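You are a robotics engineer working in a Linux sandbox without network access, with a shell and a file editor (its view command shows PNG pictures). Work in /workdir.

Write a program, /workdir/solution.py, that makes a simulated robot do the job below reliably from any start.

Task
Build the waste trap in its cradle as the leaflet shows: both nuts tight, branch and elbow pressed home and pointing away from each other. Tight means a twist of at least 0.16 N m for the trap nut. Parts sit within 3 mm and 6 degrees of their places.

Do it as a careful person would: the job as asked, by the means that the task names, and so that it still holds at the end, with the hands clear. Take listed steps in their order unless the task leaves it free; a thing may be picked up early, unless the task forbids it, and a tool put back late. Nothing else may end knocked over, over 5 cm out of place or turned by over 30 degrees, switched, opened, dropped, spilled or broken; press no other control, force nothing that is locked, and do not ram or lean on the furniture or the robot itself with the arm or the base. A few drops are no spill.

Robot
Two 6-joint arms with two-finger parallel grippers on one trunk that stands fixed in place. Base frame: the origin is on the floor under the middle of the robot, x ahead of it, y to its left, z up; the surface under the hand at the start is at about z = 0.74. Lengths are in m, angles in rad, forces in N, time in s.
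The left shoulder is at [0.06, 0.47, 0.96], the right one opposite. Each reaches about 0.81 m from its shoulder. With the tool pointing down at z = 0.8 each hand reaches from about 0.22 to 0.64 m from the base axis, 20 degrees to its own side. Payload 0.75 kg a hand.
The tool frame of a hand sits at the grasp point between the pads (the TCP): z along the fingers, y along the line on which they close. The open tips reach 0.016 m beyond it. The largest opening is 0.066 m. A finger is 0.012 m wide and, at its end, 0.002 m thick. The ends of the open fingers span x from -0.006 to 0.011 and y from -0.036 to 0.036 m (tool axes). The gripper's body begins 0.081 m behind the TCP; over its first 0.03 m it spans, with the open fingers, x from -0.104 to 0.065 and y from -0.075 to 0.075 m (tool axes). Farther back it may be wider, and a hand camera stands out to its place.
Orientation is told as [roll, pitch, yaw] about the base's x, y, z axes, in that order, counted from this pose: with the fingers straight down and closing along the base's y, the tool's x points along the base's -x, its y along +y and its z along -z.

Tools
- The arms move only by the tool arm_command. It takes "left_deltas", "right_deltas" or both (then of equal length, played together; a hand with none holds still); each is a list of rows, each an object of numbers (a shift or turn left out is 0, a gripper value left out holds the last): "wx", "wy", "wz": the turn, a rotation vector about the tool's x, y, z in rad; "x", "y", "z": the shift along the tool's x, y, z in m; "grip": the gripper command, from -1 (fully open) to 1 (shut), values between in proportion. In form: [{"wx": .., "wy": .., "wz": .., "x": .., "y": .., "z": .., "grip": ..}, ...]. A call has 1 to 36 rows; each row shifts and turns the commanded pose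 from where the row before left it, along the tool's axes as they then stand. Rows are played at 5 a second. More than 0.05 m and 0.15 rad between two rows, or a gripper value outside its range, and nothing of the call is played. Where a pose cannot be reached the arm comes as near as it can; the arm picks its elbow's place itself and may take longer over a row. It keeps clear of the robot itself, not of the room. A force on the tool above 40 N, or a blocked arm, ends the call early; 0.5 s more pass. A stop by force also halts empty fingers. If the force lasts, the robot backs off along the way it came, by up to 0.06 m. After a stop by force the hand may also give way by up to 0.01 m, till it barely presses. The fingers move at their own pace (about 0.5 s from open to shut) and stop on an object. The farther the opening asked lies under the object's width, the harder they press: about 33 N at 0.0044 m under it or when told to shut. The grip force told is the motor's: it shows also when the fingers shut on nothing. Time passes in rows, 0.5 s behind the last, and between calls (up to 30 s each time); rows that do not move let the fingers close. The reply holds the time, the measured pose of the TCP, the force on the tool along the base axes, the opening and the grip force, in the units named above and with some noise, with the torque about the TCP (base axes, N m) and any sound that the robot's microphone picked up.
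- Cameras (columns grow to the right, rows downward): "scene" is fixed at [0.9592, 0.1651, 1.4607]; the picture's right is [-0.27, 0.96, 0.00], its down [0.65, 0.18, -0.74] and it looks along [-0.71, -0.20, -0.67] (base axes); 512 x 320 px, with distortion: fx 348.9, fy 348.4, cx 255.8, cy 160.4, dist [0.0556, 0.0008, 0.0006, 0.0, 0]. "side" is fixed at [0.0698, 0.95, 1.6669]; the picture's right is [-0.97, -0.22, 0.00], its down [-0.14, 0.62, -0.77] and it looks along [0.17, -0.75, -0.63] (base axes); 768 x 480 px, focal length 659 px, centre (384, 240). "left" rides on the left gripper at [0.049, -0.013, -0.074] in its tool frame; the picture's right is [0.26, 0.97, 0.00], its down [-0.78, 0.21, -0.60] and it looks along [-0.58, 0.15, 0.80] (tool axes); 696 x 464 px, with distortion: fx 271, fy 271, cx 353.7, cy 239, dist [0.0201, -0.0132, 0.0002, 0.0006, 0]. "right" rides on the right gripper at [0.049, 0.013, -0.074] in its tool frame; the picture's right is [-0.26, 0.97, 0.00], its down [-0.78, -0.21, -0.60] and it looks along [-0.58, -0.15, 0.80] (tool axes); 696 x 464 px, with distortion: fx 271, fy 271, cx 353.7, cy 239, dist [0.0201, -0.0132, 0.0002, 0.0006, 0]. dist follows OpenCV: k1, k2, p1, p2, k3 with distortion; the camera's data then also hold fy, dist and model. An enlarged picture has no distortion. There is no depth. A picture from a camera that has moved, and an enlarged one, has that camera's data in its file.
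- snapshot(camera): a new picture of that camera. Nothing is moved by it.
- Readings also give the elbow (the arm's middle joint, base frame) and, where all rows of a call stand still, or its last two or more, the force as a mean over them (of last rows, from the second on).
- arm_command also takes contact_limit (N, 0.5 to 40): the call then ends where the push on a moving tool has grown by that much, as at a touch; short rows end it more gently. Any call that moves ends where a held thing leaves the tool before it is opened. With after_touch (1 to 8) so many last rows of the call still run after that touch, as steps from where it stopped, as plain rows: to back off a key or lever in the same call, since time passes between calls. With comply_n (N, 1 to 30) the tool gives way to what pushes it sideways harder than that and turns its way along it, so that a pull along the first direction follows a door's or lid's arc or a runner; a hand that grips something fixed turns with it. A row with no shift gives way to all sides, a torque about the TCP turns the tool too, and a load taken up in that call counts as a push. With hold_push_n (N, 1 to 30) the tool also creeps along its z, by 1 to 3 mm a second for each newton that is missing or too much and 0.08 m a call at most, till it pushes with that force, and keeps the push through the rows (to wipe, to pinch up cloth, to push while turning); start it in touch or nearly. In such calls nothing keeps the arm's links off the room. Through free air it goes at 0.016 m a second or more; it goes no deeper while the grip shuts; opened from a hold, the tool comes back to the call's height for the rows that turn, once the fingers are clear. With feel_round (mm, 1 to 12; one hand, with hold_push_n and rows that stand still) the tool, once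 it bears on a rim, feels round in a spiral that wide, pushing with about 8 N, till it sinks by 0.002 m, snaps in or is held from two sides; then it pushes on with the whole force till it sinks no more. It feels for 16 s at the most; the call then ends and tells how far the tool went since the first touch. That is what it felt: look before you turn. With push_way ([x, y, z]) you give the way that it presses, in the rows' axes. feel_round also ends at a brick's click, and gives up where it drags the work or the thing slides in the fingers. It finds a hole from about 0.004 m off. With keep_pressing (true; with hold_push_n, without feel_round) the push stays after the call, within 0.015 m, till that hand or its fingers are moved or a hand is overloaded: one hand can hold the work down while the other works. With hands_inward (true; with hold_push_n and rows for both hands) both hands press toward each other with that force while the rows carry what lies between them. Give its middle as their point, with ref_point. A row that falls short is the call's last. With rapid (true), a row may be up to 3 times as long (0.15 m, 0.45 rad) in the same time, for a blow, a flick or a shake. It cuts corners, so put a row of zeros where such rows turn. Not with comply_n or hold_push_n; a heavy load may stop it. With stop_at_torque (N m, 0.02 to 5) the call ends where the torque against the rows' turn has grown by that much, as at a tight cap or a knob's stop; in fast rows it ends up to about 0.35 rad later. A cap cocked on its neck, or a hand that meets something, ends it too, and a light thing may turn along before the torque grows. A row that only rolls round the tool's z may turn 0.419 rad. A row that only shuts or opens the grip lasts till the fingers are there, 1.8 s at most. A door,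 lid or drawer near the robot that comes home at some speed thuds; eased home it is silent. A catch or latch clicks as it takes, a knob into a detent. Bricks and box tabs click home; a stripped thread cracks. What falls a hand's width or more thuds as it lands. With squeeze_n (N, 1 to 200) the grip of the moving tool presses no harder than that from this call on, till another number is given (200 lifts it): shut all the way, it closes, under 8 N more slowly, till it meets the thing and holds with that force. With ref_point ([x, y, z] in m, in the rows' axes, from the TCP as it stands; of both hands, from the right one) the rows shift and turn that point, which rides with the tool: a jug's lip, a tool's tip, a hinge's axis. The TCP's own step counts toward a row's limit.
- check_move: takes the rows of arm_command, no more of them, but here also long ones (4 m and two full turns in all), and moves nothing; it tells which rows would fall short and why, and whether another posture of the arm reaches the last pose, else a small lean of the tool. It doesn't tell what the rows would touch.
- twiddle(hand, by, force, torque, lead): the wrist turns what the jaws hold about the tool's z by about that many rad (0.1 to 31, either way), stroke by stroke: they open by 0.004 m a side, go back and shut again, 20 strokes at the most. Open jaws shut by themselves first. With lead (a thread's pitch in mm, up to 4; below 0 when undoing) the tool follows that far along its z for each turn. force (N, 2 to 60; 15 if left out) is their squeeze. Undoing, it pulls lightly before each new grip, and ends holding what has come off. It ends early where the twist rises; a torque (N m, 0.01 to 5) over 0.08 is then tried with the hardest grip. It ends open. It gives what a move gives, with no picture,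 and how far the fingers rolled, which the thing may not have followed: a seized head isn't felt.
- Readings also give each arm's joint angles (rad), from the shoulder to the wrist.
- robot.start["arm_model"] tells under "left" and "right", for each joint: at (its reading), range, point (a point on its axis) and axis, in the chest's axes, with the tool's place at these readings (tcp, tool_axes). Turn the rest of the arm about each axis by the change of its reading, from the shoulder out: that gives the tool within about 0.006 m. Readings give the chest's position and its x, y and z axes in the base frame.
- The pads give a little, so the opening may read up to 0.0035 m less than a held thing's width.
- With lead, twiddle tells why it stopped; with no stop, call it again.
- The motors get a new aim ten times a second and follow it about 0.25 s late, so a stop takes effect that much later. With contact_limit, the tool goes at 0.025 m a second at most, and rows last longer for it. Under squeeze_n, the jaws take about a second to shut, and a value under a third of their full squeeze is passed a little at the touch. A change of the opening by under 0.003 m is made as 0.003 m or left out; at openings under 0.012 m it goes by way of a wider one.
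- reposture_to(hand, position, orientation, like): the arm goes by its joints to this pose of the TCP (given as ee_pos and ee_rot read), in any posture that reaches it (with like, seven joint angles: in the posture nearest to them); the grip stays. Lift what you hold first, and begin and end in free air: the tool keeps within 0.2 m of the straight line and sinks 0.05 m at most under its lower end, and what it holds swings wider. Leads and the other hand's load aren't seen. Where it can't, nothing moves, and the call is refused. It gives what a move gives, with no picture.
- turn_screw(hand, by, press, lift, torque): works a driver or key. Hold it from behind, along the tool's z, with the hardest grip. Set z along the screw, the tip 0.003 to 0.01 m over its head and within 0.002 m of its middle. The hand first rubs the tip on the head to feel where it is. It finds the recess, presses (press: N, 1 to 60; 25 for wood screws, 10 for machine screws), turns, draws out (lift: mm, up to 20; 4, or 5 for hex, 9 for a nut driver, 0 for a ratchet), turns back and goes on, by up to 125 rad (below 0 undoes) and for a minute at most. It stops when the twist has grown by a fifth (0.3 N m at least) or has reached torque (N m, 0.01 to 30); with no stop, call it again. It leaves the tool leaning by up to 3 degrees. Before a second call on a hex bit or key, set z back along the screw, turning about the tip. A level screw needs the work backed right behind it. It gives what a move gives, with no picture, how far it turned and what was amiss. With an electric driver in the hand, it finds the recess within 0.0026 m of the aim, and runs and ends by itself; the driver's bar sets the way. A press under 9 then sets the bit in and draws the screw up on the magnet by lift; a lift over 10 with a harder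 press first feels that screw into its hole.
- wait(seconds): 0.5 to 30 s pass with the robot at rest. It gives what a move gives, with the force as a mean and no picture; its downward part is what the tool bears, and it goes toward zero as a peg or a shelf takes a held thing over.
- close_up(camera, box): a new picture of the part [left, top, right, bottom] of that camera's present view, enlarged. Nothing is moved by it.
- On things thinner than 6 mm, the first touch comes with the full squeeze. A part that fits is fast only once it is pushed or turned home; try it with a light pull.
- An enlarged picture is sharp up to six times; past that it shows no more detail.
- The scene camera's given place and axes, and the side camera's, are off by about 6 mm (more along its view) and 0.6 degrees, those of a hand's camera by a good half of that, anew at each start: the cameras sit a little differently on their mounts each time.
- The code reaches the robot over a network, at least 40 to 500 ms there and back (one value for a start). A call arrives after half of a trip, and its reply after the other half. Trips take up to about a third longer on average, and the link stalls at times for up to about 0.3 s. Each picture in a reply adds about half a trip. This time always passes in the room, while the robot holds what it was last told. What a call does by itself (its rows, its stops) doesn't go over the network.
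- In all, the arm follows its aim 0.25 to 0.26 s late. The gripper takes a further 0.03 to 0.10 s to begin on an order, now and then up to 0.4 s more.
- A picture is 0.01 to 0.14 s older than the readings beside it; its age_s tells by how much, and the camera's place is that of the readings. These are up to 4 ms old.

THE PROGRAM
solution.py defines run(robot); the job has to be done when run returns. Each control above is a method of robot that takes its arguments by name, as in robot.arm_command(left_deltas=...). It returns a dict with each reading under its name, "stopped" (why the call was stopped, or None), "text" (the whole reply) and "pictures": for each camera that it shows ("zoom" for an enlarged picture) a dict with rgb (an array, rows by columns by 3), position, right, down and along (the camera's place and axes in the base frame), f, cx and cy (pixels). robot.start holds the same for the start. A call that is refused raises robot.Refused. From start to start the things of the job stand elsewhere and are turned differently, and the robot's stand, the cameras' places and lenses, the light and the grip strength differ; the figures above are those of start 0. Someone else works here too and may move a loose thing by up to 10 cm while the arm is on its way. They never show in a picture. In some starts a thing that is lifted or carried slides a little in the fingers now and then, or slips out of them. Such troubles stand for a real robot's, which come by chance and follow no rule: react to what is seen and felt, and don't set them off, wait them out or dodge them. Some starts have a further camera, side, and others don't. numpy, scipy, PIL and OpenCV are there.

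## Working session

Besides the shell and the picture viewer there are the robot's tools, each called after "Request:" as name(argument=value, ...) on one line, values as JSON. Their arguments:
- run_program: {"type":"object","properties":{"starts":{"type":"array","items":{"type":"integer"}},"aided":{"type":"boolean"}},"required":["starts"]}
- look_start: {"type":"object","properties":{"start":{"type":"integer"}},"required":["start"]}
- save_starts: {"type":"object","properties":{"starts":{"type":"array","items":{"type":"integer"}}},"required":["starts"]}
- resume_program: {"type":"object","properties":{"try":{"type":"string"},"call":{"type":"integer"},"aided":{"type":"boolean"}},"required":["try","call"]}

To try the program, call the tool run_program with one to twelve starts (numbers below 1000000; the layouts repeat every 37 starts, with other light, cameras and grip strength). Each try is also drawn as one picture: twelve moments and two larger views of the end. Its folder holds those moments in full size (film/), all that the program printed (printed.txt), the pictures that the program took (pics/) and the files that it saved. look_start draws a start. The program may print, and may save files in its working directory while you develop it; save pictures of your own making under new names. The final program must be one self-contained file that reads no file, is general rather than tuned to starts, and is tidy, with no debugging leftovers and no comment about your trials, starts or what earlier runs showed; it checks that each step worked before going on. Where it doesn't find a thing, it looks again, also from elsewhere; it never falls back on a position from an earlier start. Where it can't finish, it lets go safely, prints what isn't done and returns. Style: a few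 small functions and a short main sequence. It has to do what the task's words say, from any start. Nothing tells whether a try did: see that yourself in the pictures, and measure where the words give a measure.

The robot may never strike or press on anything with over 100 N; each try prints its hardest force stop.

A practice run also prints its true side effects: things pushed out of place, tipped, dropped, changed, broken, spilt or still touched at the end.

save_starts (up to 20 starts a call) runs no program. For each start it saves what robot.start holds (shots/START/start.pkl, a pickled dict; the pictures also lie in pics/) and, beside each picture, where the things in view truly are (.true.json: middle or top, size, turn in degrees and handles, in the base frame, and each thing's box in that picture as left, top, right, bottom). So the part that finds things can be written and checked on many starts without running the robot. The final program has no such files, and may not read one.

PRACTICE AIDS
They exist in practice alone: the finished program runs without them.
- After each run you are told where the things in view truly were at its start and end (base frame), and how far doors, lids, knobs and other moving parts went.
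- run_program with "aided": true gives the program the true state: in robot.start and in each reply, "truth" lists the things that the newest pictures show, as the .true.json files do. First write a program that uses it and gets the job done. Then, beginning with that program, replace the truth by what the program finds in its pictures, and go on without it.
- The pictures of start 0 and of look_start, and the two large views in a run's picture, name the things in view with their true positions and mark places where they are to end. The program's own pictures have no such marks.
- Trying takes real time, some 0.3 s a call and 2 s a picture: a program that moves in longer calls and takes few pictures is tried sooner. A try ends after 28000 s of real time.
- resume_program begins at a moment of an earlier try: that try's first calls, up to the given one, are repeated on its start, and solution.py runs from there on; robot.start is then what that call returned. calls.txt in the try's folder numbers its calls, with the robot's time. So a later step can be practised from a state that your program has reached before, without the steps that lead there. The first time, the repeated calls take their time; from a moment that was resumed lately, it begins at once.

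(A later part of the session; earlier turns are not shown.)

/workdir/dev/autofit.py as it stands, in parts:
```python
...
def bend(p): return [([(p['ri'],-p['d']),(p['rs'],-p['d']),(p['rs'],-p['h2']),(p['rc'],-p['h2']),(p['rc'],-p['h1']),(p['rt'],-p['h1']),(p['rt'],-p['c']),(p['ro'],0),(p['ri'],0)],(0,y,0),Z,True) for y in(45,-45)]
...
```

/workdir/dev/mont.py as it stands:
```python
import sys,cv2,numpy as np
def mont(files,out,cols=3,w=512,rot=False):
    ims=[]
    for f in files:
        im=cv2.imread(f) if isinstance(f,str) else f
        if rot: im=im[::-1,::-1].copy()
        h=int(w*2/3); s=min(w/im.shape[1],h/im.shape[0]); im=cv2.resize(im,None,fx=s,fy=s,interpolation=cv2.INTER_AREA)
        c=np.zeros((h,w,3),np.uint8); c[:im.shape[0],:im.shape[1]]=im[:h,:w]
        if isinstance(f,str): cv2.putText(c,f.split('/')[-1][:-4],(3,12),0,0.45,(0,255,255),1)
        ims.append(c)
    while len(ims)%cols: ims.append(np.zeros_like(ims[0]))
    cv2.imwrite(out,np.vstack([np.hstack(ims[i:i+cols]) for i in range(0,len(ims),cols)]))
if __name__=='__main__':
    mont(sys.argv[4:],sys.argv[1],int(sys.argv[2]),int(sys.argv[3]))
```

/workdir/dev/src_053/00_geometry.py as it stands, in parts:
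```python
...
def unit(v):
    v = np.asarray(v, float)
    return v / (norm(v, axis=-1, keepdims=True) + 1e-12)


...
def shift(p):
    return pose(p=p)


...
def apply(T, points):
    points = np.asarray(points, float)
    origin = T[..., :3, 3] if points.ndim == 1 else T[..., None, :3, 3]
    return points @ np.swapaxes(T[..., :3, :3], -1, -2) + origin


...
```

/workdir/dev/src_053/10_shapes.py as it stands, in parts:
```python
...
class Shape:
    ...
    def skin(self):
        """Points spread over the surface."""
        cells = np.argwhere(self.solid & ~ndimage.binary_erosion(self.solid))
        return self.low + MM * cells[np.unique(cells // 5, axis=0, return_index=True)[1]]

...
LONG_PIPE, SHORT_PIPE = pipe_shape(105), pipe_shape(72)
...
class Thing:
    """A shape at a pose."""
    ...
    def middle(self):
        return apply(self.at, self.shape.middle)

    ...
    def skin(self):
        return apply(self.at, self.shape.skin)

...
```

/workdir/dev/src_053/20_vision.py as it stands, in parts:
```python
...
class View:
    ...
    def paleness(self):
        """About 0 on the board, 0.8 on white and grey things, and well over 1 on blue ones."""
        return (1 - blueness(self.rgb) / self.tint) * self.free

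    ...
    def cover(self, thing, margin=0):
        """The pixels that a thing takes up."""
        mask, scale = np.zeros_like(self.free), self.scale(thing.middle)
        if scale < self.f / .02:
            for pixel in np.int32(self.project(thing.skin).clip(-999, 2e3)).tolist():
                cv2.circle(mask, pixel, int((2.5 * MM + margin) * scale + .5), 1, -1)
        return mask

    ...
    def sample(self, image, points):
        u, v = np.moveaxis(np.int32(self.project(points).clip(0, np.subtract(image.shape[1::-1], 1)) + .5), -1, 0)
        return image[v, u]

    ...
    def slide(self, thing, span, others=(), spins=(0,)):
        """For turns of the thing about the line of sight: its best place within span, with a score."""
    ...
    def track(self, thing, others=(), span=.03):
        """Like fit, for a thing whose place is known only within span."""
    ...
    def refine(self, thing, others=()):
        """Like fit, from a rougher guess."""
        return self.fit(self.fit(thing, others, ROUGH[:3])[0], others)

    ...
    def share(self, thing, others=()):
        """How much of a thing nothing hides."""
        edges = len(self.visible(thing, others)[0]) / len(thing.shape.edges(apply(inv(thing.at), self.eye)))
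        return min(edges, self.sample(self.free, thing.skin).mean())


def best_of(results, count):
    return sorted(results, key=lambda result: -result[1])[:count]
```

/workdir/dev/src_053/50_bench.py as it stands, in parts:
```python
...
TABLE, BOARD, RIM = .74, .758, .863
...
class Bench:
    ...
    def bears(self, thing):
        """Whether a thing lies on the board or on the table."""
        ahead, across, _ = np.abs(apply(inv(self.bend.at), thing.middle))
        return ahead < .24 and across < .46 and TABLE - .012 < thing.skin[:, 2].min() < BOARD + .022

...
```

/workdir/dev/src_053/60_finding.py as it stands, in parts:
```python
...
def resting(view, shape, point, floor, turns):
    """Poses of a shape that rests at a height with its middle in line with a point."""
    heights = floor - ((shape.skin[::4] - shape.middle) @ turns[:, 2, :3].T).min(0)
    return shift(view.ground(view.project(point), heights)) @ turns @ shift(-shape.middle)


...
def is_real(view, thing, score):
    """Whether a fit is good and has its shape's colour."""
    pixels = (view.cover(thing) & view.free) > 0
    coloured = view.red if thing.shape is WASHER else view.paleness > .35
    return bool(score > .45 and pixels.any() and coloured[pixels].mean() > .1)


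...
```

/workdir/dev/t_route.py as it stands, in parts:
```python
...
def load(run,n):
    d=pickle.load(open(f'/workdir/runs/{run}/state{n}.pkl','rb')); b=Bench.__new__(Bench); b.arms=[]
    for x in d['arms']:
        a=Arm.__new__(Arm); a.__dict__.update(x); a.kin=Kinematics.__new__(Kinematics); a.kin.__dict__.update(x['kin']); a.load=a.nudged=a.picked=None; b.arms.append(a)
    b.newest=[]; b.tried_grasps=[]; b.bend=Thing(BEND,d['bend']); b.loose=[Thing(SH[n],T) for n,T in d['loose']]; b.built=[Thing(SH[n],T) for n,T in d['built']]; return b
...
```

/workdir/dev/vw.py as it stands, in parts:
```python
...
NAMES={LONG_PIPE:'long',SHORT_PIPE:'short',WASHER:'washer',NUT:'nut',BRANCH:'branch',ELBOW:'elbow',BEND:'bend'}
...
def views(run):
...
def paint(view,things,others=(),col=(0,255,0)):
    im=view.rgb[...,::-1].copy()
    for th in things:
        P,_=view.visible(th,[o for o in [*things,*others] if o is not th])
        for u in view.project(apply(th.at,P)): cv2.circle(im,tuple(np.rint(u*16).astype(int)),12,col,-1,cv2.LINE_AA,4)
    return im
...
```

View /workdir/runs/053_start233/film.png

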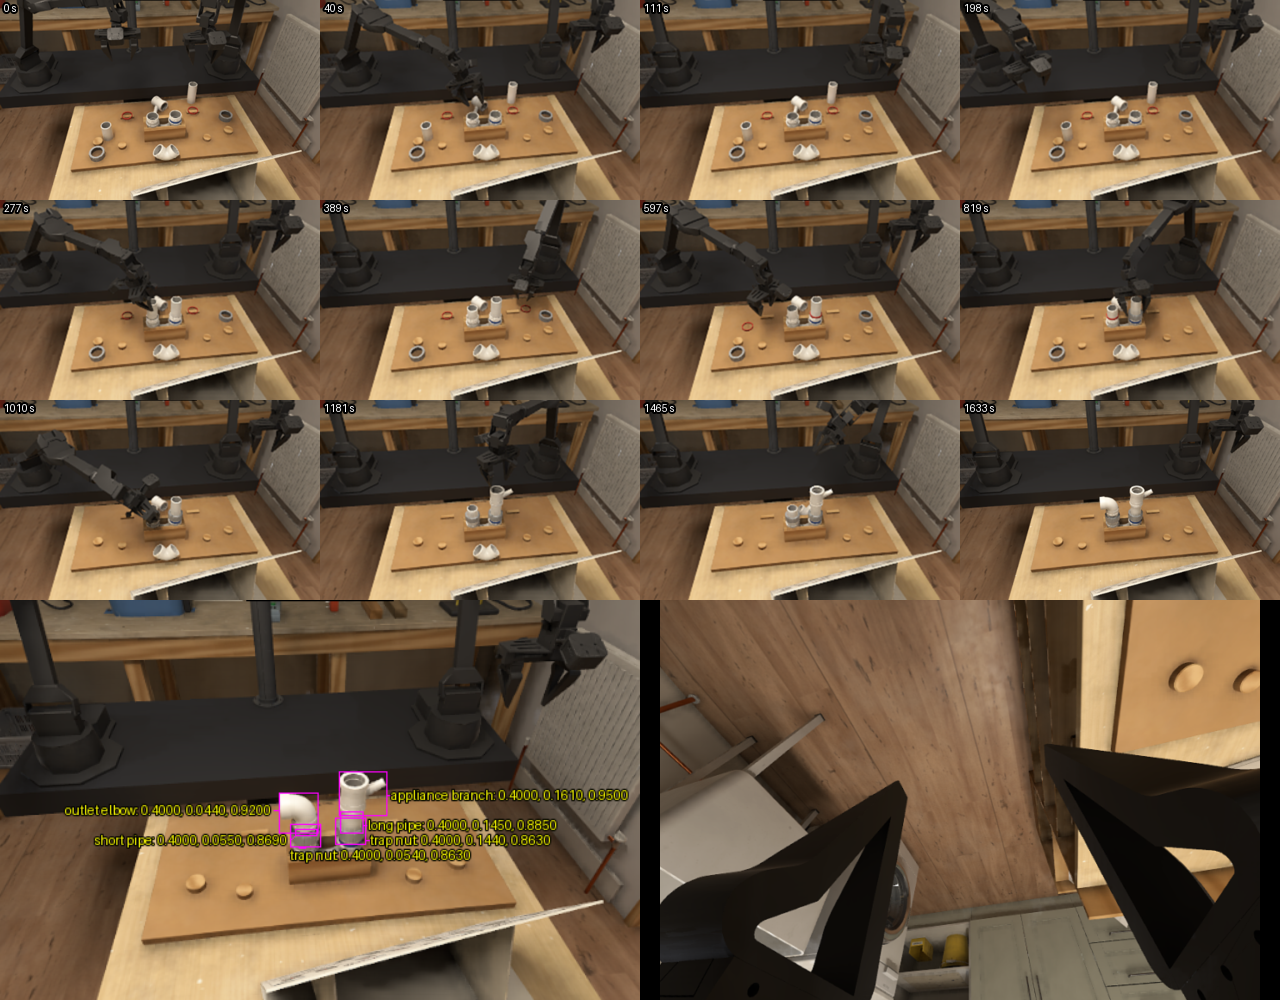

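View /workdir/runs/053_start237/film.png

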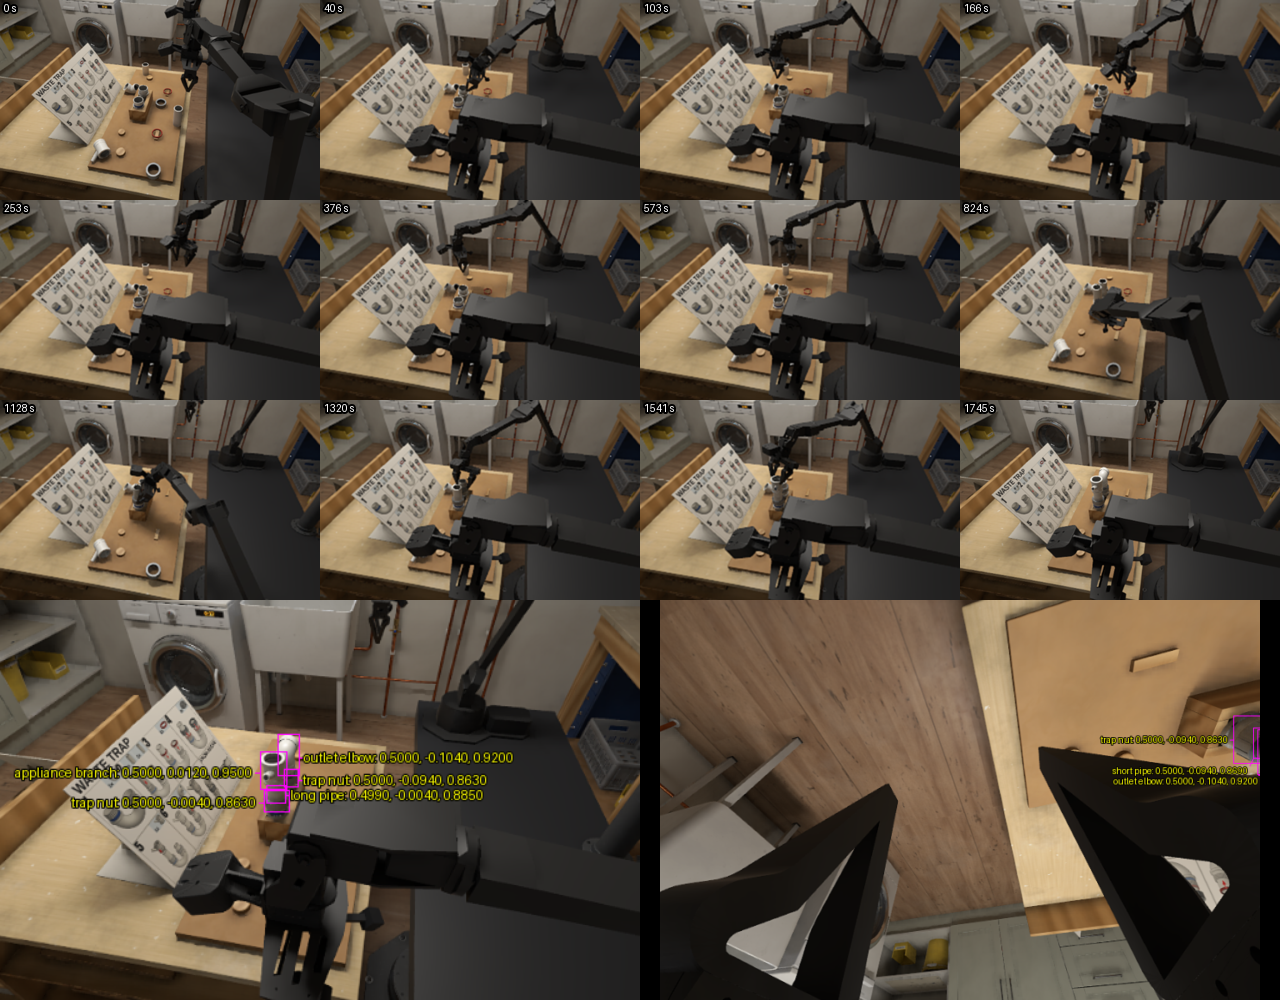

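```bash
cd /workdir; grep -n "wide\|ident\|relook\|missing" runs/054_start247/log.txt | head -120; cat runs/054_start247/printed.txt | head; ls -d runs/*/ | while read d; do [ -f $d/views.pkl ] && echo $d; done | wc -l
```

```text
20:   # 45 wide
21:identify False [0.45 0.2  0.78] [('washer', np.float64(0.66)), ('washer', np.float64(0.66)), ('washer', np.float64(0.66))]
22:   # 46 ident
23:identify False [0.42 0.04 0.78] [('nut', np.float64(0.73)), ('nut', np.float64(0.73)), ('nut', np.float64(0.73)), ('branch', np.float64(0.26))]
24:   # 47 ident
25:   # 50 wide
26:relook washer True 0.88 [ 2.67  1.13 -0.06] [447.14 202.88 771.73]
27:   # 53 relook
28:   # 54 wide
29:identify False [0.31 0.14 0.78] [('long', np.float64(0.0)), ('long', np.float64(0.0)), ('short', np.float64(0.0)), ('short', np.float64(0.0))]
30:identify True [0.31 0.14 0.78] [('branch', np.float64(0.13)), ('branch', np.float64(0.13)), ('branch', np.float64(0.13)), ('long', np.float64(0.0))]
31:   # 55 ident
32:   # 58 wide
33:   # 61 wide
34:identify False [0.54 0.36 0.78] [('elbow', np.float64(0.27)), ('elbow', np.float64(0.26)), ('elbow', np.float64(0.26)), ('branch', np.float64(0.21))]
35:identify True [0.54 0.36 0.78] [('branch', np.float64(0.74)), ('branch', np.float64(0.74)), ('branch', np.float64(0.74)), ('branch', np.float64(0.74))]
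36:   # 62 ident
37:identify False [0.43 0.33 0.78] [('nut', np.float64(0.7)), ('nut', np.float64(0.7)), ('nut', np.float64(0.69)), ('branch', np.float64(0.4))]
38:   # 63 ident
39:identify False [0.3  0.26 0.78] [('branch', np.float64(0.1)), ('branch', np.float64(0.07)), ('long', np.float64(0.02)), ('short', np.float64(0.01))]
40:identify True [0.3  0.26 0.78] [('long', np.float64(0.0)), ('long', np.float64(0.0)), ('long', np.float64(0.0)), ('long', np.float64(0.0))]
41:   # 64 ident
42:   # 67 wide
43:relook branch True 0.66 [-0.44 -0.94  0.65] [529.71 367.7  779.38]
44:   # 70 relook
45:relook nut True 0.85 [-2.26  1.01  2.53] [434.96 335.16 774.54]
46:   # 71 relook
47:   # 72 wide
48:   # 75 wide
49:   # 79 wide
50:   # 82 wide
51:identify False [ 0.45 -0.09  0.78] [('washer', np.float64(0.66)), ('washer', np.float64(0.64)), ('washer', np.float64(0.64))]
52:   # 83 ident
53:relook nut True 0.81 [-0.55 -2.24 -0.06] [424.61  40.7  774.25]
54:   # 86 relook
55:relook washer True 0.86 [-0.36 -0.6  -1.12] [447.19 -97.96 771.41]
56:   # 87 relook
57:   # 88 wide
58:   # 91 wide
59:identify False [ 0.53 -0.23  0.78] [('elbow', np.float64(0.21)), ('elbow', np.float64(0.19)), ('elbow', np.float64(0.18)), ('short', np.float64(0.11))]
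60:identify True [ 0.53 -0.23  0.78] [('elbow', np.float64(0.69)), ('elbow', np.float64(0.69)), ('elbow', np.float64(0.69)), ('elbow', np.float64(0.69))]
61:   # 92 ident
62:identify False [ 0.42 -0.22  0.78] [('short', np.float64(0.82)), ('short', np.float64(0.8)), ('short', np.float64(0.8)), ('elbow', np.float64(0.32))]
63:   # 93 ident
64:relook elbow True 0.67 [-0.94 -0.84 -0.69] [ 532.81 -232.18  782.62]
65:   # 96 relook
66:   # 97 wide
67:   # 100 wide
68:   # 104 wide
69:   # 107 wide
70:relook washer True 0.91 [-2.09 -0.11  1.13] [445.05 202.77 772.85]
71:   # 112 relook
72:   # 113 wide
73:relook nut True 0.76 [ 0.17 -1.31 -1.5 ] [435.13 333.85 773.04]
74:   # 116 relook
75:   # 117 wide
76:relook branch True 0.71 [ 0.37 -0.44  0.17] [530.08 367.26 779.56]
77:   # 120 relook
78:relook nut True 0.82 [ 0.99 -0.08  0.19] [436.12 333.77 773.22]
79:   # 121 relook
80:   # 122 wide
81:   # 125 wide
82:   # 129 wide
83:   # 132 wide
84:relook nut True 0.83 [ 0.76  0.19 -0.19] [425.37  40.89 774.05]
85:   # 135 relook
86:relook washer True 0.77 [-0.46  0.57  0.23] [446.72 -97.39 771.64]
87:   # 136 relook
88:   # 137 wide
89:identify False [ 0.32 -0.09  0.78] [('short', np.float64(0.17)), ('short', np.float64(0.17)), ('short', np.float64(0.17)), ('elbow', np.float64(0.14))]
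90:identify True [ 0.32 -0.09  0.78] [('nut', np.float64(0.51)), ('nut', np.float64(0.45)), ('long', np.float64(0.33)), ('long', np.float64(0.31))]
91:   # 138 ident
92:   # 141 wide
93:relook short True 0.86 [-0.09 -1.44  1.19] [ 400.32 -230.03  796.11]
94:   # 144 relook
95:   # 145 wide
96:identify False [ 0.31 -0.24  0.78] [('long', np.float64(0.0)), ('long', np.float64(0.0)), ('short', np.float64(0.0)), ('short', np.float64(0.0))]
97:identify True [ 0.31 -0.24  0.78] [('branch', np.float64(0.21)), ('long', np.float64(0.0)), ('long', np.float64(0.0)), ('long', np.float64(0.0))]
98:   # 146 ident
99:relook short True 0.78 [0.17 0.89 0.71] [ 400.49 -229.14  796.82]
100:   # 149 relook
101:   # 150 wide
102:relook elbow True 0.69 [-0.39  0.82 -1.08] [ 532.42 -231.36  781.54]
103:   # 153 relook
104:   # 154 wide
105:   # 157 wide
106:   # 161 wide
107:   # 164 wide
108:relook washer True 0.81 [ 1.17 -1.66 -0.7 ] [446.22 201.11 772.15]
109:   # 167 relook
110:   # 168 wide
111:identify False [0.31 0.15 0.78] [('long', np.float64(0.18)), ('long', np.float64(0.16)), ('long', np.float64(0.0)), ('short', np.float64(0.0))]
112:identify True [0.31 0.15 0.78] [('nut', np.float64(0.4)), ('nut', np.float64(0.4)), ('nut', np.float64(0.4)), ('nut', np.float64(0.4))]
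113:   # 169 ident
114:   # 172 wide
115:relook nut True 0.83 [ 0.61  3.24 -0.35] [436.74 337.01 772.87]
116:   # 175 relook
117:   # 176 wide
118:identify False [0.31 0.31 0.78] [('long', np.float64(0.0)), ('long', np.float64(0.0)), ('short', np.float64(0.0)), ('short', np.float64(0.0))]
119:identify True [0.31 0.31 0.78] [('long', np.float64(0.0)), ('long', np.float64(0.0)), ('long', np.float64(0.0)), ('long', np.float64(0.0))]
120:   # 177 ident
121:   # 180 wide
122:relook branch True 0.67 [0.52 1.37 0.49] [530.61 368.62 780.05]
123:   # 183 relook
124:relook nut True 0.77 [-0.27 -1.43  0.79] [436.47 335.58 773.66]
125:   # 184 relook
126:   # 185 wide
127:   # 188 wide
128:   # 192 wide
129:   # 195 wide
130:relook nut True 0.76 [-1.31 -0.36 -0.38] [424.06  40.53 773.68]
131:   # 198 relook
132:relook washer True 0.91 [-0.38 -1.99 -0.37] [446.34 -99.38 771.27]
133:   # 199 relook
134:   # 200 wide
135:relook short True 0.83 [-0.5  -0.54 -0.51] [ 399.99 -229.68  796.32]
136:   # 203 relook
137:   # 204 wide
138:relook elbow True 0.81 [ 0.44 -0.57  1.65] [ 532.86 -231.93  783.19]
139:   # 207 relook
missing ['long']
95
```

```bash
cd /workdir; cat > dev/t_tall.py <<'E'
import sys; sys.path.insert(0,'/workdir/dev')
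from t_route import *
b=load('054_start247',211); V=views('054_start247')
P=Thing(LONG_PIPE, shift([.653,.174,BOARD]))
print(LONG_PIPE.middle, LONG_PIPE.skin.min(0), LONG_PIPE.skin.max(0))
print('in bend frame', apply(inv(b.bend.at),P.middle))
ims=[]
for n,r in V.recs.items():
    if r['tag']!='wide': continue
    v,things,_=V(n)
    sh=v.share(P,things)
    if sh>.3:
        seen,score=v.track(P,things,.03)
        px=(v.cover(seen)&v.free)>0
        print(n,'share %.2f score %.2f'%(sh,score),seen.middle,'pale>.35 %.2f'%(v.paleness>.35)[px].mean(),'med %.2f'%np.median(v.paleness[px]),'tint %.2f'%v.tint, 'dist %.2f'%norm(v.eye-P.middle))
        im=paint(v,[seen]); pal=cv2.applyColorMap(np.uint8((v.paleness*200).clip(0,255)),cv2.COLORMAP_JET)
        cv2.imwrite(f'/tmp/a{n}.png',v.rgb[...,::-1]); cv2.imwrite(f'/tmp/b{n}.png',pal); ims+=[f'/tmp/a{n}.png',f'/tmp/b{n}.png']
mont(ims[:16],'/tmp/m.png',4,480)
E
python3 dev/t_tall.py
```

```text
[0.   0.   0.05] [-0.02 -0.02  0.  ] [0.02 0.02 0.1 ]
in bend frame [ 0.1   0.12 -0.05]
45 share 0.80 score 0.70 [0.66 0.18 0.81] pale>.35 0.43 med 0.31 tint -0.46 dist 0.33
50 share 1.00 score 0.70 [0.66 0.17 0.81] pale>.35 0.42 med 0.33 tint -0.46 dist 0.27
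61 share 0.55 score 0.85 [0.66 0.18 0.81] pale>.35 0.32 med 0.31 tint -0.46 dist 0.46
75 share 0.35 score 0.73 [0.65 0.19 0.83] pale>.35 0.19 med 0.23 tint -0.46 dist 0.33
82 share 0.60 score 0.75 [0.66 0.18 0.81] pale>.35 0.93 med 0.59 tint -0.39 dist 0.44
104 share 1.00 score 0.70 [0.66 0.18 0.81] pale>.35 0.48 med 0.34 tint -0.46 dist 0.27
107 share 1.00 score 0.67 [0.66 0.18 0.81] pale>.35 0.51 med 0.35 tint -0.46 dist 0.21
113 share 0.33 score 0.77 [0.66 0.18 0.81] pale>.35 0.17 med 0.22 tint -0.46 dist 0.37
132 share 0.32 score 0.75 [0.66 0.18 0.81] pale>.35 0.81 med 0.53 tint -0.39 dist 0.40
161 share 0.53 score 0.76 [0.66 0.18 0.81] pale>.35 0.28 med 0.30 tint -0.46 dist 0.25
164 share 1.00 score 0.74 [0.66 0.18 0.81] pale>.35 0.58 med 0.39 tint -0.46 dist 0.20
168 share 0.32 score 0.75 [0.67 0.17 0.8 ] pale>.35 0.15 med 0.24 tint -0.46 dist 0.33
185 share 0.38 score 0.85 [0.66 0.17 0.81] pale>.35 0.35 med 0.28 tint -0.46 dist 0.35
```

View /tmp/m.png

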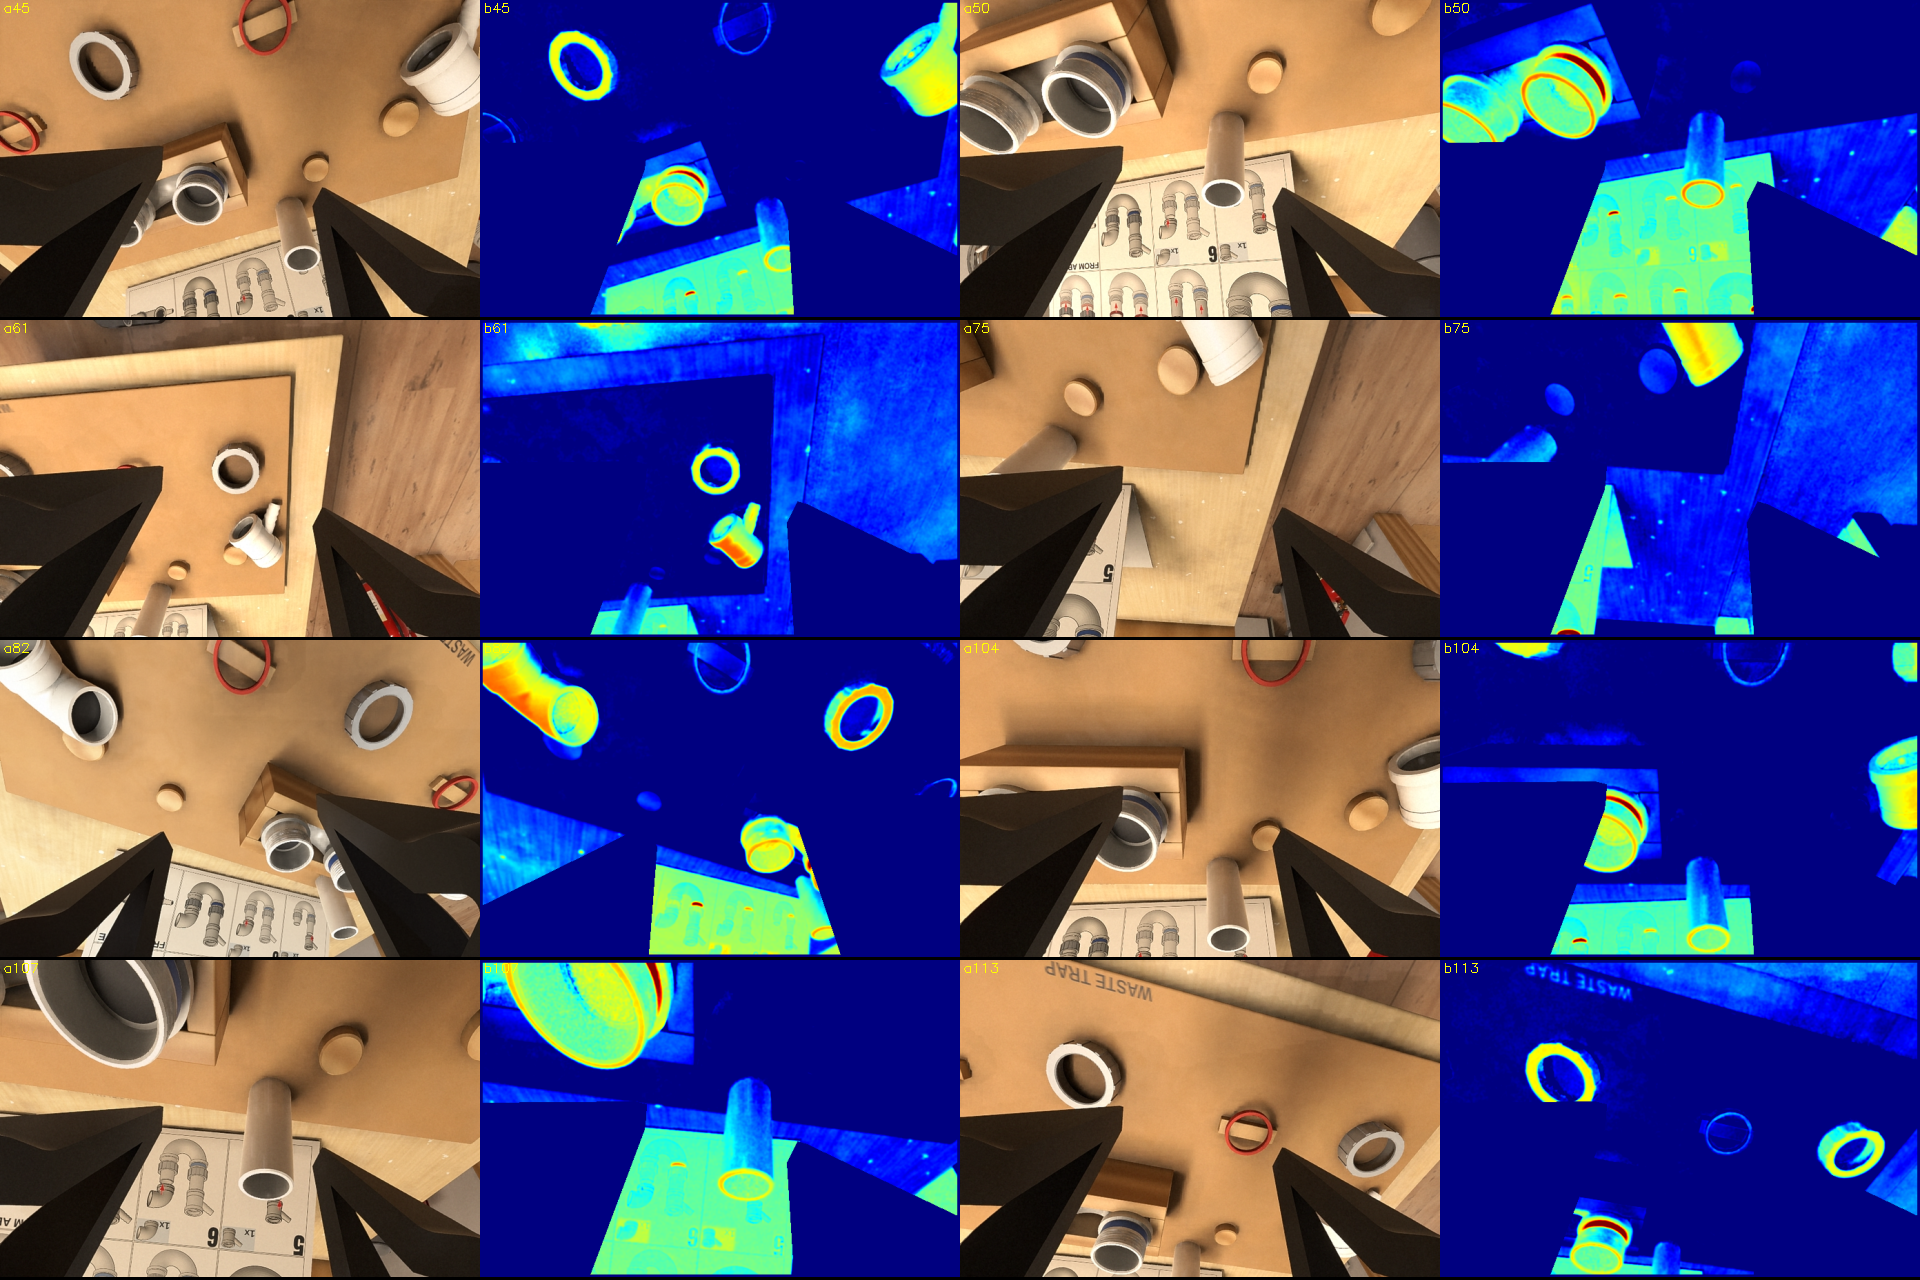

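```bash
cd /workdir; cat src/00_geometry.py | head -30; nproc; cat > dev/t_stand.py <<'E'
import sys; sys.path.insert(0,'/workdir/dev')
from t_route import *
from multiprocessing import Pool
cv2.setNumThreads(1)
def standing(bench, view, spot):
    known, results = bench.things(), []
    for shape in (LONG_PIPE, SHORT_PIPE):
        guesses=[]
        for place in spot[:2] + np.mgrid[-1:2, -1:2].reshape(2, -1).T * .08:
            for guess, _ in view.slide(Thing(shape, shift([*place, BOARD])), .045, known):
                guesses += view.slide(Thing(shape, resting(view, shape, guess.middle, BOARD, np.eye(4)[None])[0]), .015, known)
        results += [view.refine(guess, known) for guess, _ in best_of(guesses, 3)]
    return [(t,s,view.share(t,known),bench.bears(t),t.at[2,2],is_real(view,t,s)) for t,s in results]
def job(run):
    out=[]
    try:
        st=sorted(int(re.findall(r'\d+',os.path.basename(f))[0]) for f in glob.glob(f'/workdir/runs/{run}/state*.pkl'))[0]
        b=load(run,st); V=views(run)
    except Exception as e: return [(run,'ERR',str(e))]
    full=list(b.loose); pipes=[t for t in full if t.shape in (LONG_PIPE,SHORT_PIPE)]
    if run=='054_start247': pipes.append(Thing(LONG_PIPE,shift([.657,.177,BOARD])))
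    b.loose=[t for t in full if t not in pipes] if sys.argv[1]=='known' else []
    for n,r in V.recs.items():
        if r['tag']!='wide' or n>st: continue
        v,_,_=V(n); spot=v.eye+v.at[:3,:3]@unit([0,-.35,1])*((.778-v.eye[2])/(v.at[:3,:3]@unit([0,-.35,1]))[2])
        t0=time.time(); res=standing(b,v,spot); dt=time.time()-t0
        ok=[r for r in res if r[2]>.8 and r[3] and r[4]>.98 and r[5]]
        vis=[p for p in pipes if norm((p.middle-spot)[:2])<.12 and v.share(p,b.things())>.85]
        if ok:
            t,s,*_=max(ok,key=lambda r:r[1]); true=any(p.shape is t.shape and norm(p.middle-t.middle)<.02 for p in pipes)
            out.append((run,n,'TRUE' if true else 'FALSE',NAMES[t.shape],round(s,2),t.middle.round(3).tolist(),len(vis),round(dt,1)))
        else: out.append((run,n,'NONE','',0,[],len(vis),round(dt,1)))
    return out
if __name__=='__main__':
    runs=['054_start247']+[os.path.basename(d) for d in sorted(glob.glob('/workdir/runs/05[01]_*')+glob.glob('/workdir/runs/046_*'))]
    with Pool(4) as p: R=sum(p.map(job,runs,1),[])
    pickle.dump(R,open('/tmp/stand_%s.pkl'%sys.argv[1],'wb'))
    for r in R:
        if r[0]=='054_start247' and r[2]!='NONE' or r[1]=='ERR' or r[2]=='FALSE' and r[4]>.52: print(r)
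    R=[r for r in R if r[1]!='ERR']
    print('views',len(R),'true',np.percentile([r[4] for r in R if r[2]=='TRUE'],[0,5,25,50]),sum(r[2]=='TRUE' for r in R),'missed',sum(r[2]!='TRUE' and r[6]>0 for r in R),'time',np.mean([r[7] for r in R]))
E
OMP_NUM_THREADS=1 timeout 570 python3 dev/t_stand.py unknown
```

```text
"""Builds the waste trap: pipes, washers, nuts, appliance branch and outlet elbow.

Every part is a dimensioned model that is fitted to the edges in the hand cameras' pictures.
A part is found, gripped in a way that also suits its seat, guided onto the seat by sight,
pushed or screwed home, and then looked at again before the next step begins.
"""
import collections
import contextlib
import functools
import itertools

import cv2
import numpy as np
from numpy.linalg import inv, norm
from scipy import ndimage
from scipy.optimize import least_squares
from scipy.spatial.transform import Rotation

MM = 1e-3
DEG = np.pi / 180
X, Y, Z = np.eye(3)


class Trouble(Exception):
    """A step did not work out. It is given up once the same has happened so many times."""

    def __init__(self, reason, tries=4):
        super().__init__(reason)
        self.tries = tries

2
('054_start247', 45, 'FALSE', 'long', np.float64(0.51), [0.545, 0.107, 0.833], 0, 2.0)
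('054_start247', 50, 'TRUE', 'long', np.float64(0.71), [0.66, 0.175, 0.809], 1, 2.0)
('054_start247', 61, 'FALSE', 'long', np.float64(0.45), [0.405, 0.345, 0.815], 0, 2.1)
('054_start247', 79, 'FALSE', 'short', np.float64(0.47), [0.746, -0.087, 0.79], 0, 2.2)
('054_start247', 82, 'FALSE', 'long', np.float64(0.55), [0.552, -0.004, 0.83], 0, 2.0)
('054_start247', 88, 'FALSE', 'short', np.float64(0.72), [0.433, -0.096, 0.789], 0, 2.3)
('054_start247', 91, 'TRUE', 'short', np.float64(0.79), [0.401, -0.23, 0.797], 1, 2.4)
('054_start247', 100, 'FALSE', 'short', np.float64(0.45), [0.764, -0.152, 0.778], 0, 2.1)
('054_start247', 104, 'TRUE', 'long', np.float64(0.71), [0.659, 0.177, 0.81], 0, 1.7)
('054_start247', 107, 'TRUE', 'long', np.float64(0.68), [0.658, 0.176, 0.811], 1, 2.0)
('054_start247', 125, 'FALSE', 'short', np.float64(0.46), [0.787, 0.457, 0.807], 0, 2.4)
('054_start247', 132, 'FALSE', 'long', np.float64(0.48), [0.547, -0.001, 0.825], 0, 2.2)
('054_start247', 137, 'FALSE', 'short', np.float64(0.7), [0.439, -0.096, 0.781], 0, 2.8)
('054_start247', 145, 'TRUE', 'short', np.float64(0.8), [0.401, -0.23, 0.796], 1, 2.3)
('054_start247', 150, 'TRUE', 'short', np.float64(0.78), [0.4, -0.229, 0.797], 1, 2.3)
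('054_start247', 164, 'TRUE', 'long', np.float64(0.74), [0.658, 0.175, 0.81], 1, 2.7)
('054_start247', 204, 'TRUE', 'short', np.float64(0.78), [0.402, -0.228, 0.795], 1, 2.5)
('046_start121', 80, 'FALSE', 'long', np.float64(0.55), [0.493, -0.006, 0.829], 0, 2.5)
('046_start127', 81, 'FALSE', 'long', np.float64(0.55), [0.446, 0.051, 0.832], 0, 1.7)
('046_start127', 134, 'FALSE', 'short', np.float64(0.71), [0.325, -0.153, 0.789], 0, 2.1)
('046_start129', 75, 'FALSE', 'long', np.float64(0.66), [0.379, 0.015, 0.783], 0, 2.2)
('046_start129', 89, 'FALSE', 'long', np.float64(0.53), [0.393, 0.203, 0.833], 0, 2.0)
('046_start133', 59, 'FALSE', 'short', np.float64(0.7), [0.279, 0.101, 0.791], 0, 2.4)
('046_start133', 84, 'FALSE', 'short', np.float64(0.73), [0.279, -0.203, 0.79], 0, 2.2)
('046_start136', 87, 'FALSE', 'short', np.float64(0.73), [0.432, -0.101, 0.789], 0, 2.5)
('046_start136', 91, 'FALSE', 'long', np.float64(0.55), [0.547, -0.006, 0.828], 0, 2.1)
('046_start136', 138, 'FALSE', 'short', np.float64(0.58), [0.431, 0.22, 0.784], 0, 2.1)
('046_start136', 144, 'FALSE', 'short', np.float64(0.65), [0.433, -0.103, 0.783], 0, 2.5)
('046_start136', 173, 'FALSE', 'short', np.float64(0.7), [0.437, 0.204, 0.781], 0, 2.1)
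('046_start138', 66, 'FALSE', 'short', np.float64(0.71), [0.331, -0.047, 0.786], 0, 2.0)
('046_start139', 82, 'FALSE', 'short', np.float64(0.59), [0.386, 0.127, 0.79], 0, 2.2)
('046_start139', 94, 'FALSE', 'short', np.float64(0.72), [0.374, -0.201, 0.789], 0, 2.3)
('046_start139', 117, 'FALSE', 'short', np.float64(0.6), [0.388, -0.225, 0.791], 0, 2.2)
('046_start140', 82, 'FALSE', 'short', np.float64(0.73), [0.282, -0.198, 0.789], 0, 1.9)
('046_start142', 56, 'FALSE', 'short', np.float64(0.74), [0.33, -0.052, 0.788], 0, 2.0)
('046_start142', 86, 'FALSE', 'long', np.float64(0.54), [0.453, 0.151, 0.805], 0, 2.1)
('046_start143', 109, 'FALSE', 'short', np.float64(0.71), [0.286, -0.196, 0.789], 0, 2.0)
('046_start143', 141, 'FALSE', 'long', np.float64(0.54), [0.589, -0.083, 0.81], 0, 2.6)
('050_start148', 69, 'FALSE', 'long', np.float64(0.57), [0.402, 0.049, 0.832], 0, 2.4)
('050_start149', 50, 'FALSE', 'short', np.float64(0.73), [0.278, -0.149, 0.791], 0, 2.5)
('050_start152', 86, 'FALSE', 'short', np.float64(0.73), [0.281, -0.101, 0.79], 0, 1.7)
('050_start155', 96, 'FALSE', 'short', np.float64(0.59), [0.287, -0.227, 0.789], 0, 2.1)
('050_start160', 50, 'FALSE', 'long', np.float64(0.55), [0.434, 0.159, 0.832], 0, 2.0)
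('050_start171', 63, 'FALSE', 'short', np.float64(0.72), [0.453, -0.242, 0.791], 0, 2.1)
('050_start171', 68, 'FALSE', 'short', np.float64(0.72), [0.437, -0.246, 0.787], 0, 1.6)
('051_start187', 52, 'FALSE', 'long', np.float64(0.53), [0.386, -0.105, 0.833], 0, 1.9)
('051_start187', 89, 'FALSE', 'short', np.float64(0.71), [0.277, -0.302, 0.786], 0, 1.7)
('051_start190', 49, 'FALSE', 'long', np.float64(0.55), [0.437, 0.159, 0.832], 0, 1.8)
('051_start190', 60, 'FALSE', 'short', np.float64(0.56), [0.329, 0.255, 0.773], 0, 1.7)
('051_start190', 63, 'FALSE', 'long', np.float64(0.56), [0.452, 0.155, 0.806], 0, 1.5)
('051_start190', 85, 'FALSE', 'short', np.float64(0.68), [0.324, -0.028, 0.79], 0, 1.6)
('051_start190', 111, 'FALSE', 'short', np.float64(0.65), [0.337, 0.244, 0.781], 0, 1.8)
('051_start190', 133, 'FALSE', 'short', np.float64(0.63), [0.319, -0.035, 0.784], 0, 2.4)
('051_start190', 158, 'FALSE', 'long', np.float64(0.53), [0.442, 0.161, 0.83], 0, 2.3)
('051_start190', 162, 'FALSE', 'short', np.float64(0.71), [0.328, 0.255, 0.782], 0, 2.1)
('051_start190', 180, 'FALSE', 'short', np.float64(0.64), [0.33, -0.027, 0.782], 0, 2.2)
('051_start191', 60, 'FALSE', 'long', np.float64(0.59), [0.445, -0.04, 0.829], 0, 1.8)
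('051_start191', 80, 'FALSE', 'short', np.float64(0.73), [0.33, -0.245, 0.788], 0, 1.9)
('051_start198', 94, 'FALSE', 'short', np.float64(0.65), [0.339, -0.174, 0.789], 0, 1.9)
('051_start198', 156, 'FALSE', 'short', np.float64(0.58), [0.321, 0.174, 0.783], 0, 2.7)
('051_start199', 57, 'FALSE', 'short', np.float64(0.72), [0.281, -0.1, 0.789], 0, 2.4)
('051_start204', 95, 'FALSE', 'long', np.float64(0.55), [0.399, 0.053, 0.831], 0, 2.4)
views 579 true [0.62 0.67 0.75 0.78] 134 missed 5 time 2.0319516407599307
```

```bash
cd /workdir; python3 - <<'E'
s=open('dev/t_stand.py').read()
s=s.replace("return [(t,s,view.share(t,known),bench.bears(t),t.at[2,2],is_real(view,t,s)) for t,s in results]",
"return [(t,s,view.share(t,known),bench.bears(t) and abs(t.at[2,3]-BOARD)<.009,t.at[2,2],s>.45 and np.median(view.sample(view.paleness,t.skin))>.2) for t,s in results]")
s=s.replace("r[2]=='FALSE' and r[4]>.52","r[2]=='FALSE' and r[4]>.5")
open('dev/t_stand.py','w').write(s)
E
OMP_NUM_THREADS=1 timeout 575 python3 dev/t_stand.py unknown
```

```text
('054_start247', 50, 'TRUE', 'long', np.float64(0.71), [0.66, 0.175, 0.809], 1, 2.3)
('054_start247', 79, 'FALSE', 'short', np.float64(0.47), [0.746, -0.087, 0.79], 0, 2.3)
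('054_start247', 91, 'TRUE', 'short', np.float64(0.79), [0.401, -0.23, 0.797], 1, 1.9)
('054_start247', 104, 'TRUE', 'long', np.float64(0.71), [0.659, 0.177, 0.81], 0, 1.9)
('054_start247', 107, 'TRUE', 'long', np.float64(0.68), [0.658, 0.176, 0.811], 1, 2.3)
('054_start247', 145, 'TRUE', 'short', np.float64(0.8), [0.401, -0.23, 0.796], 1, 2.2)
('054_start247', 150, 'TRUE', 'short', np.float64(0.78), [0.4, -0.229, 0.797], 1, 2.2)
('054_start247', 164, 'TRUE', 'long', np.float64(0.74), [0.658, 0.175, 0.81], 1, 2.4)
('054_start247', 204, 'TRUE', 'short', np.float64(0.78), [0.402, -0.228, 0.795], 1, 1.9)
('046_start129', 99, 'FALSE', 'short', np.float64(0.52), [0.227, 0.185, 0.8], 0, 2.2)
('046_start142', 86, 'FALSE', 'long', np.float64(0.54), [0.453, 0.151, 0.805], 0, 2.3)
('046_start143', 91, 'FALSE', 'long', np.float64(0.51), [0.323, 0.282, 0.816], 0, 1.8)
('046_start143', 141, 'FALSE', 'long', np.float64(0.54), [0.589, -0.083, 0.81], 0, 2.3)
('046_start144', 110, 'FALSE', 'short', np.float64(0.51), [0.565, -0.162, 0.793], 0, 2.2)
('050_start163', 45, 'FALSE', 'short', np.float64(0.51), [0.544, -0.166, 0.79], 0, 1.4)
('050_start171', 60, 'FALSE', 'short', np.float64(0.51), [0.786, -0.23, 0.785], 0, 2.4)
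('050_start171', 63, 'FALSE', 'short', np.float64(0.72), [0.453, -0.242, 0.791], 0, 2.0)
('050_start183', 62, 'FALSE', 'long', np.float64(0.52), [0.403, 0.059, 0.809], 0, 1.9)
('051_start190', 63, 'FALSE', 'long', np.float64(0.56), [0.452, 0.155, 0.806], 0, 2.0)
views 579 true [0.62 0.67 0.75 0.79] 128 missed 11 time 1.946113989637306
```

```bash
cd /workdir; grep -n "short" runs/050_start171/log.txt | head -12; python3 dev/vw.py 050_start171 2 640 63 68
```

```text
40:identify False [ 0.57 -0.39  0.78] [('short', np.float64(0.81)), ('short', np.float64(0.81)), ('short', np.float64(0.78)), ('long', np.float64(0.76))]
48:relook short True 0.88 [-1.55 -1.   -1.1 ] [ 524.59 -388.6   795.97]
126:SEAT long 0.85 [ 0.57 -0.04] short -0.8 [-0.09 -0.01] yaw -60.1 share 0.74
129:plan short right cost 1.4 pitch -15 lean 15 [ 0.  0. 53.] 1
130:relook short True 0.88 [2.5  1.26 1.34] [ 527.09 -387.34  797.31]
132:plan short right cost 1.4 pitch -15 lean 15 [ 0.  0. 53.] 1
133:plan short right cost 1.4 pitch -15 lean 15 [ 0.  0. 53.] 1
134:relook short True 0.88 [-1.54  0.25 -0.89] [ 525.55 -387.08  796.42]
136:relook short True 0.88 [0.09 1.01 0.35] [ 525.63 -386.07  796.77]
138:relook short True 0.89 [ 0.35 -0.42  0.42] [ 525.98 -386.49  797.19]
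173:SEAT short 0.90 [ 1.   -0.83] short -0.3 [0.25 0.26] yaw -32.3 share 0.75
175:== state 174 short
```

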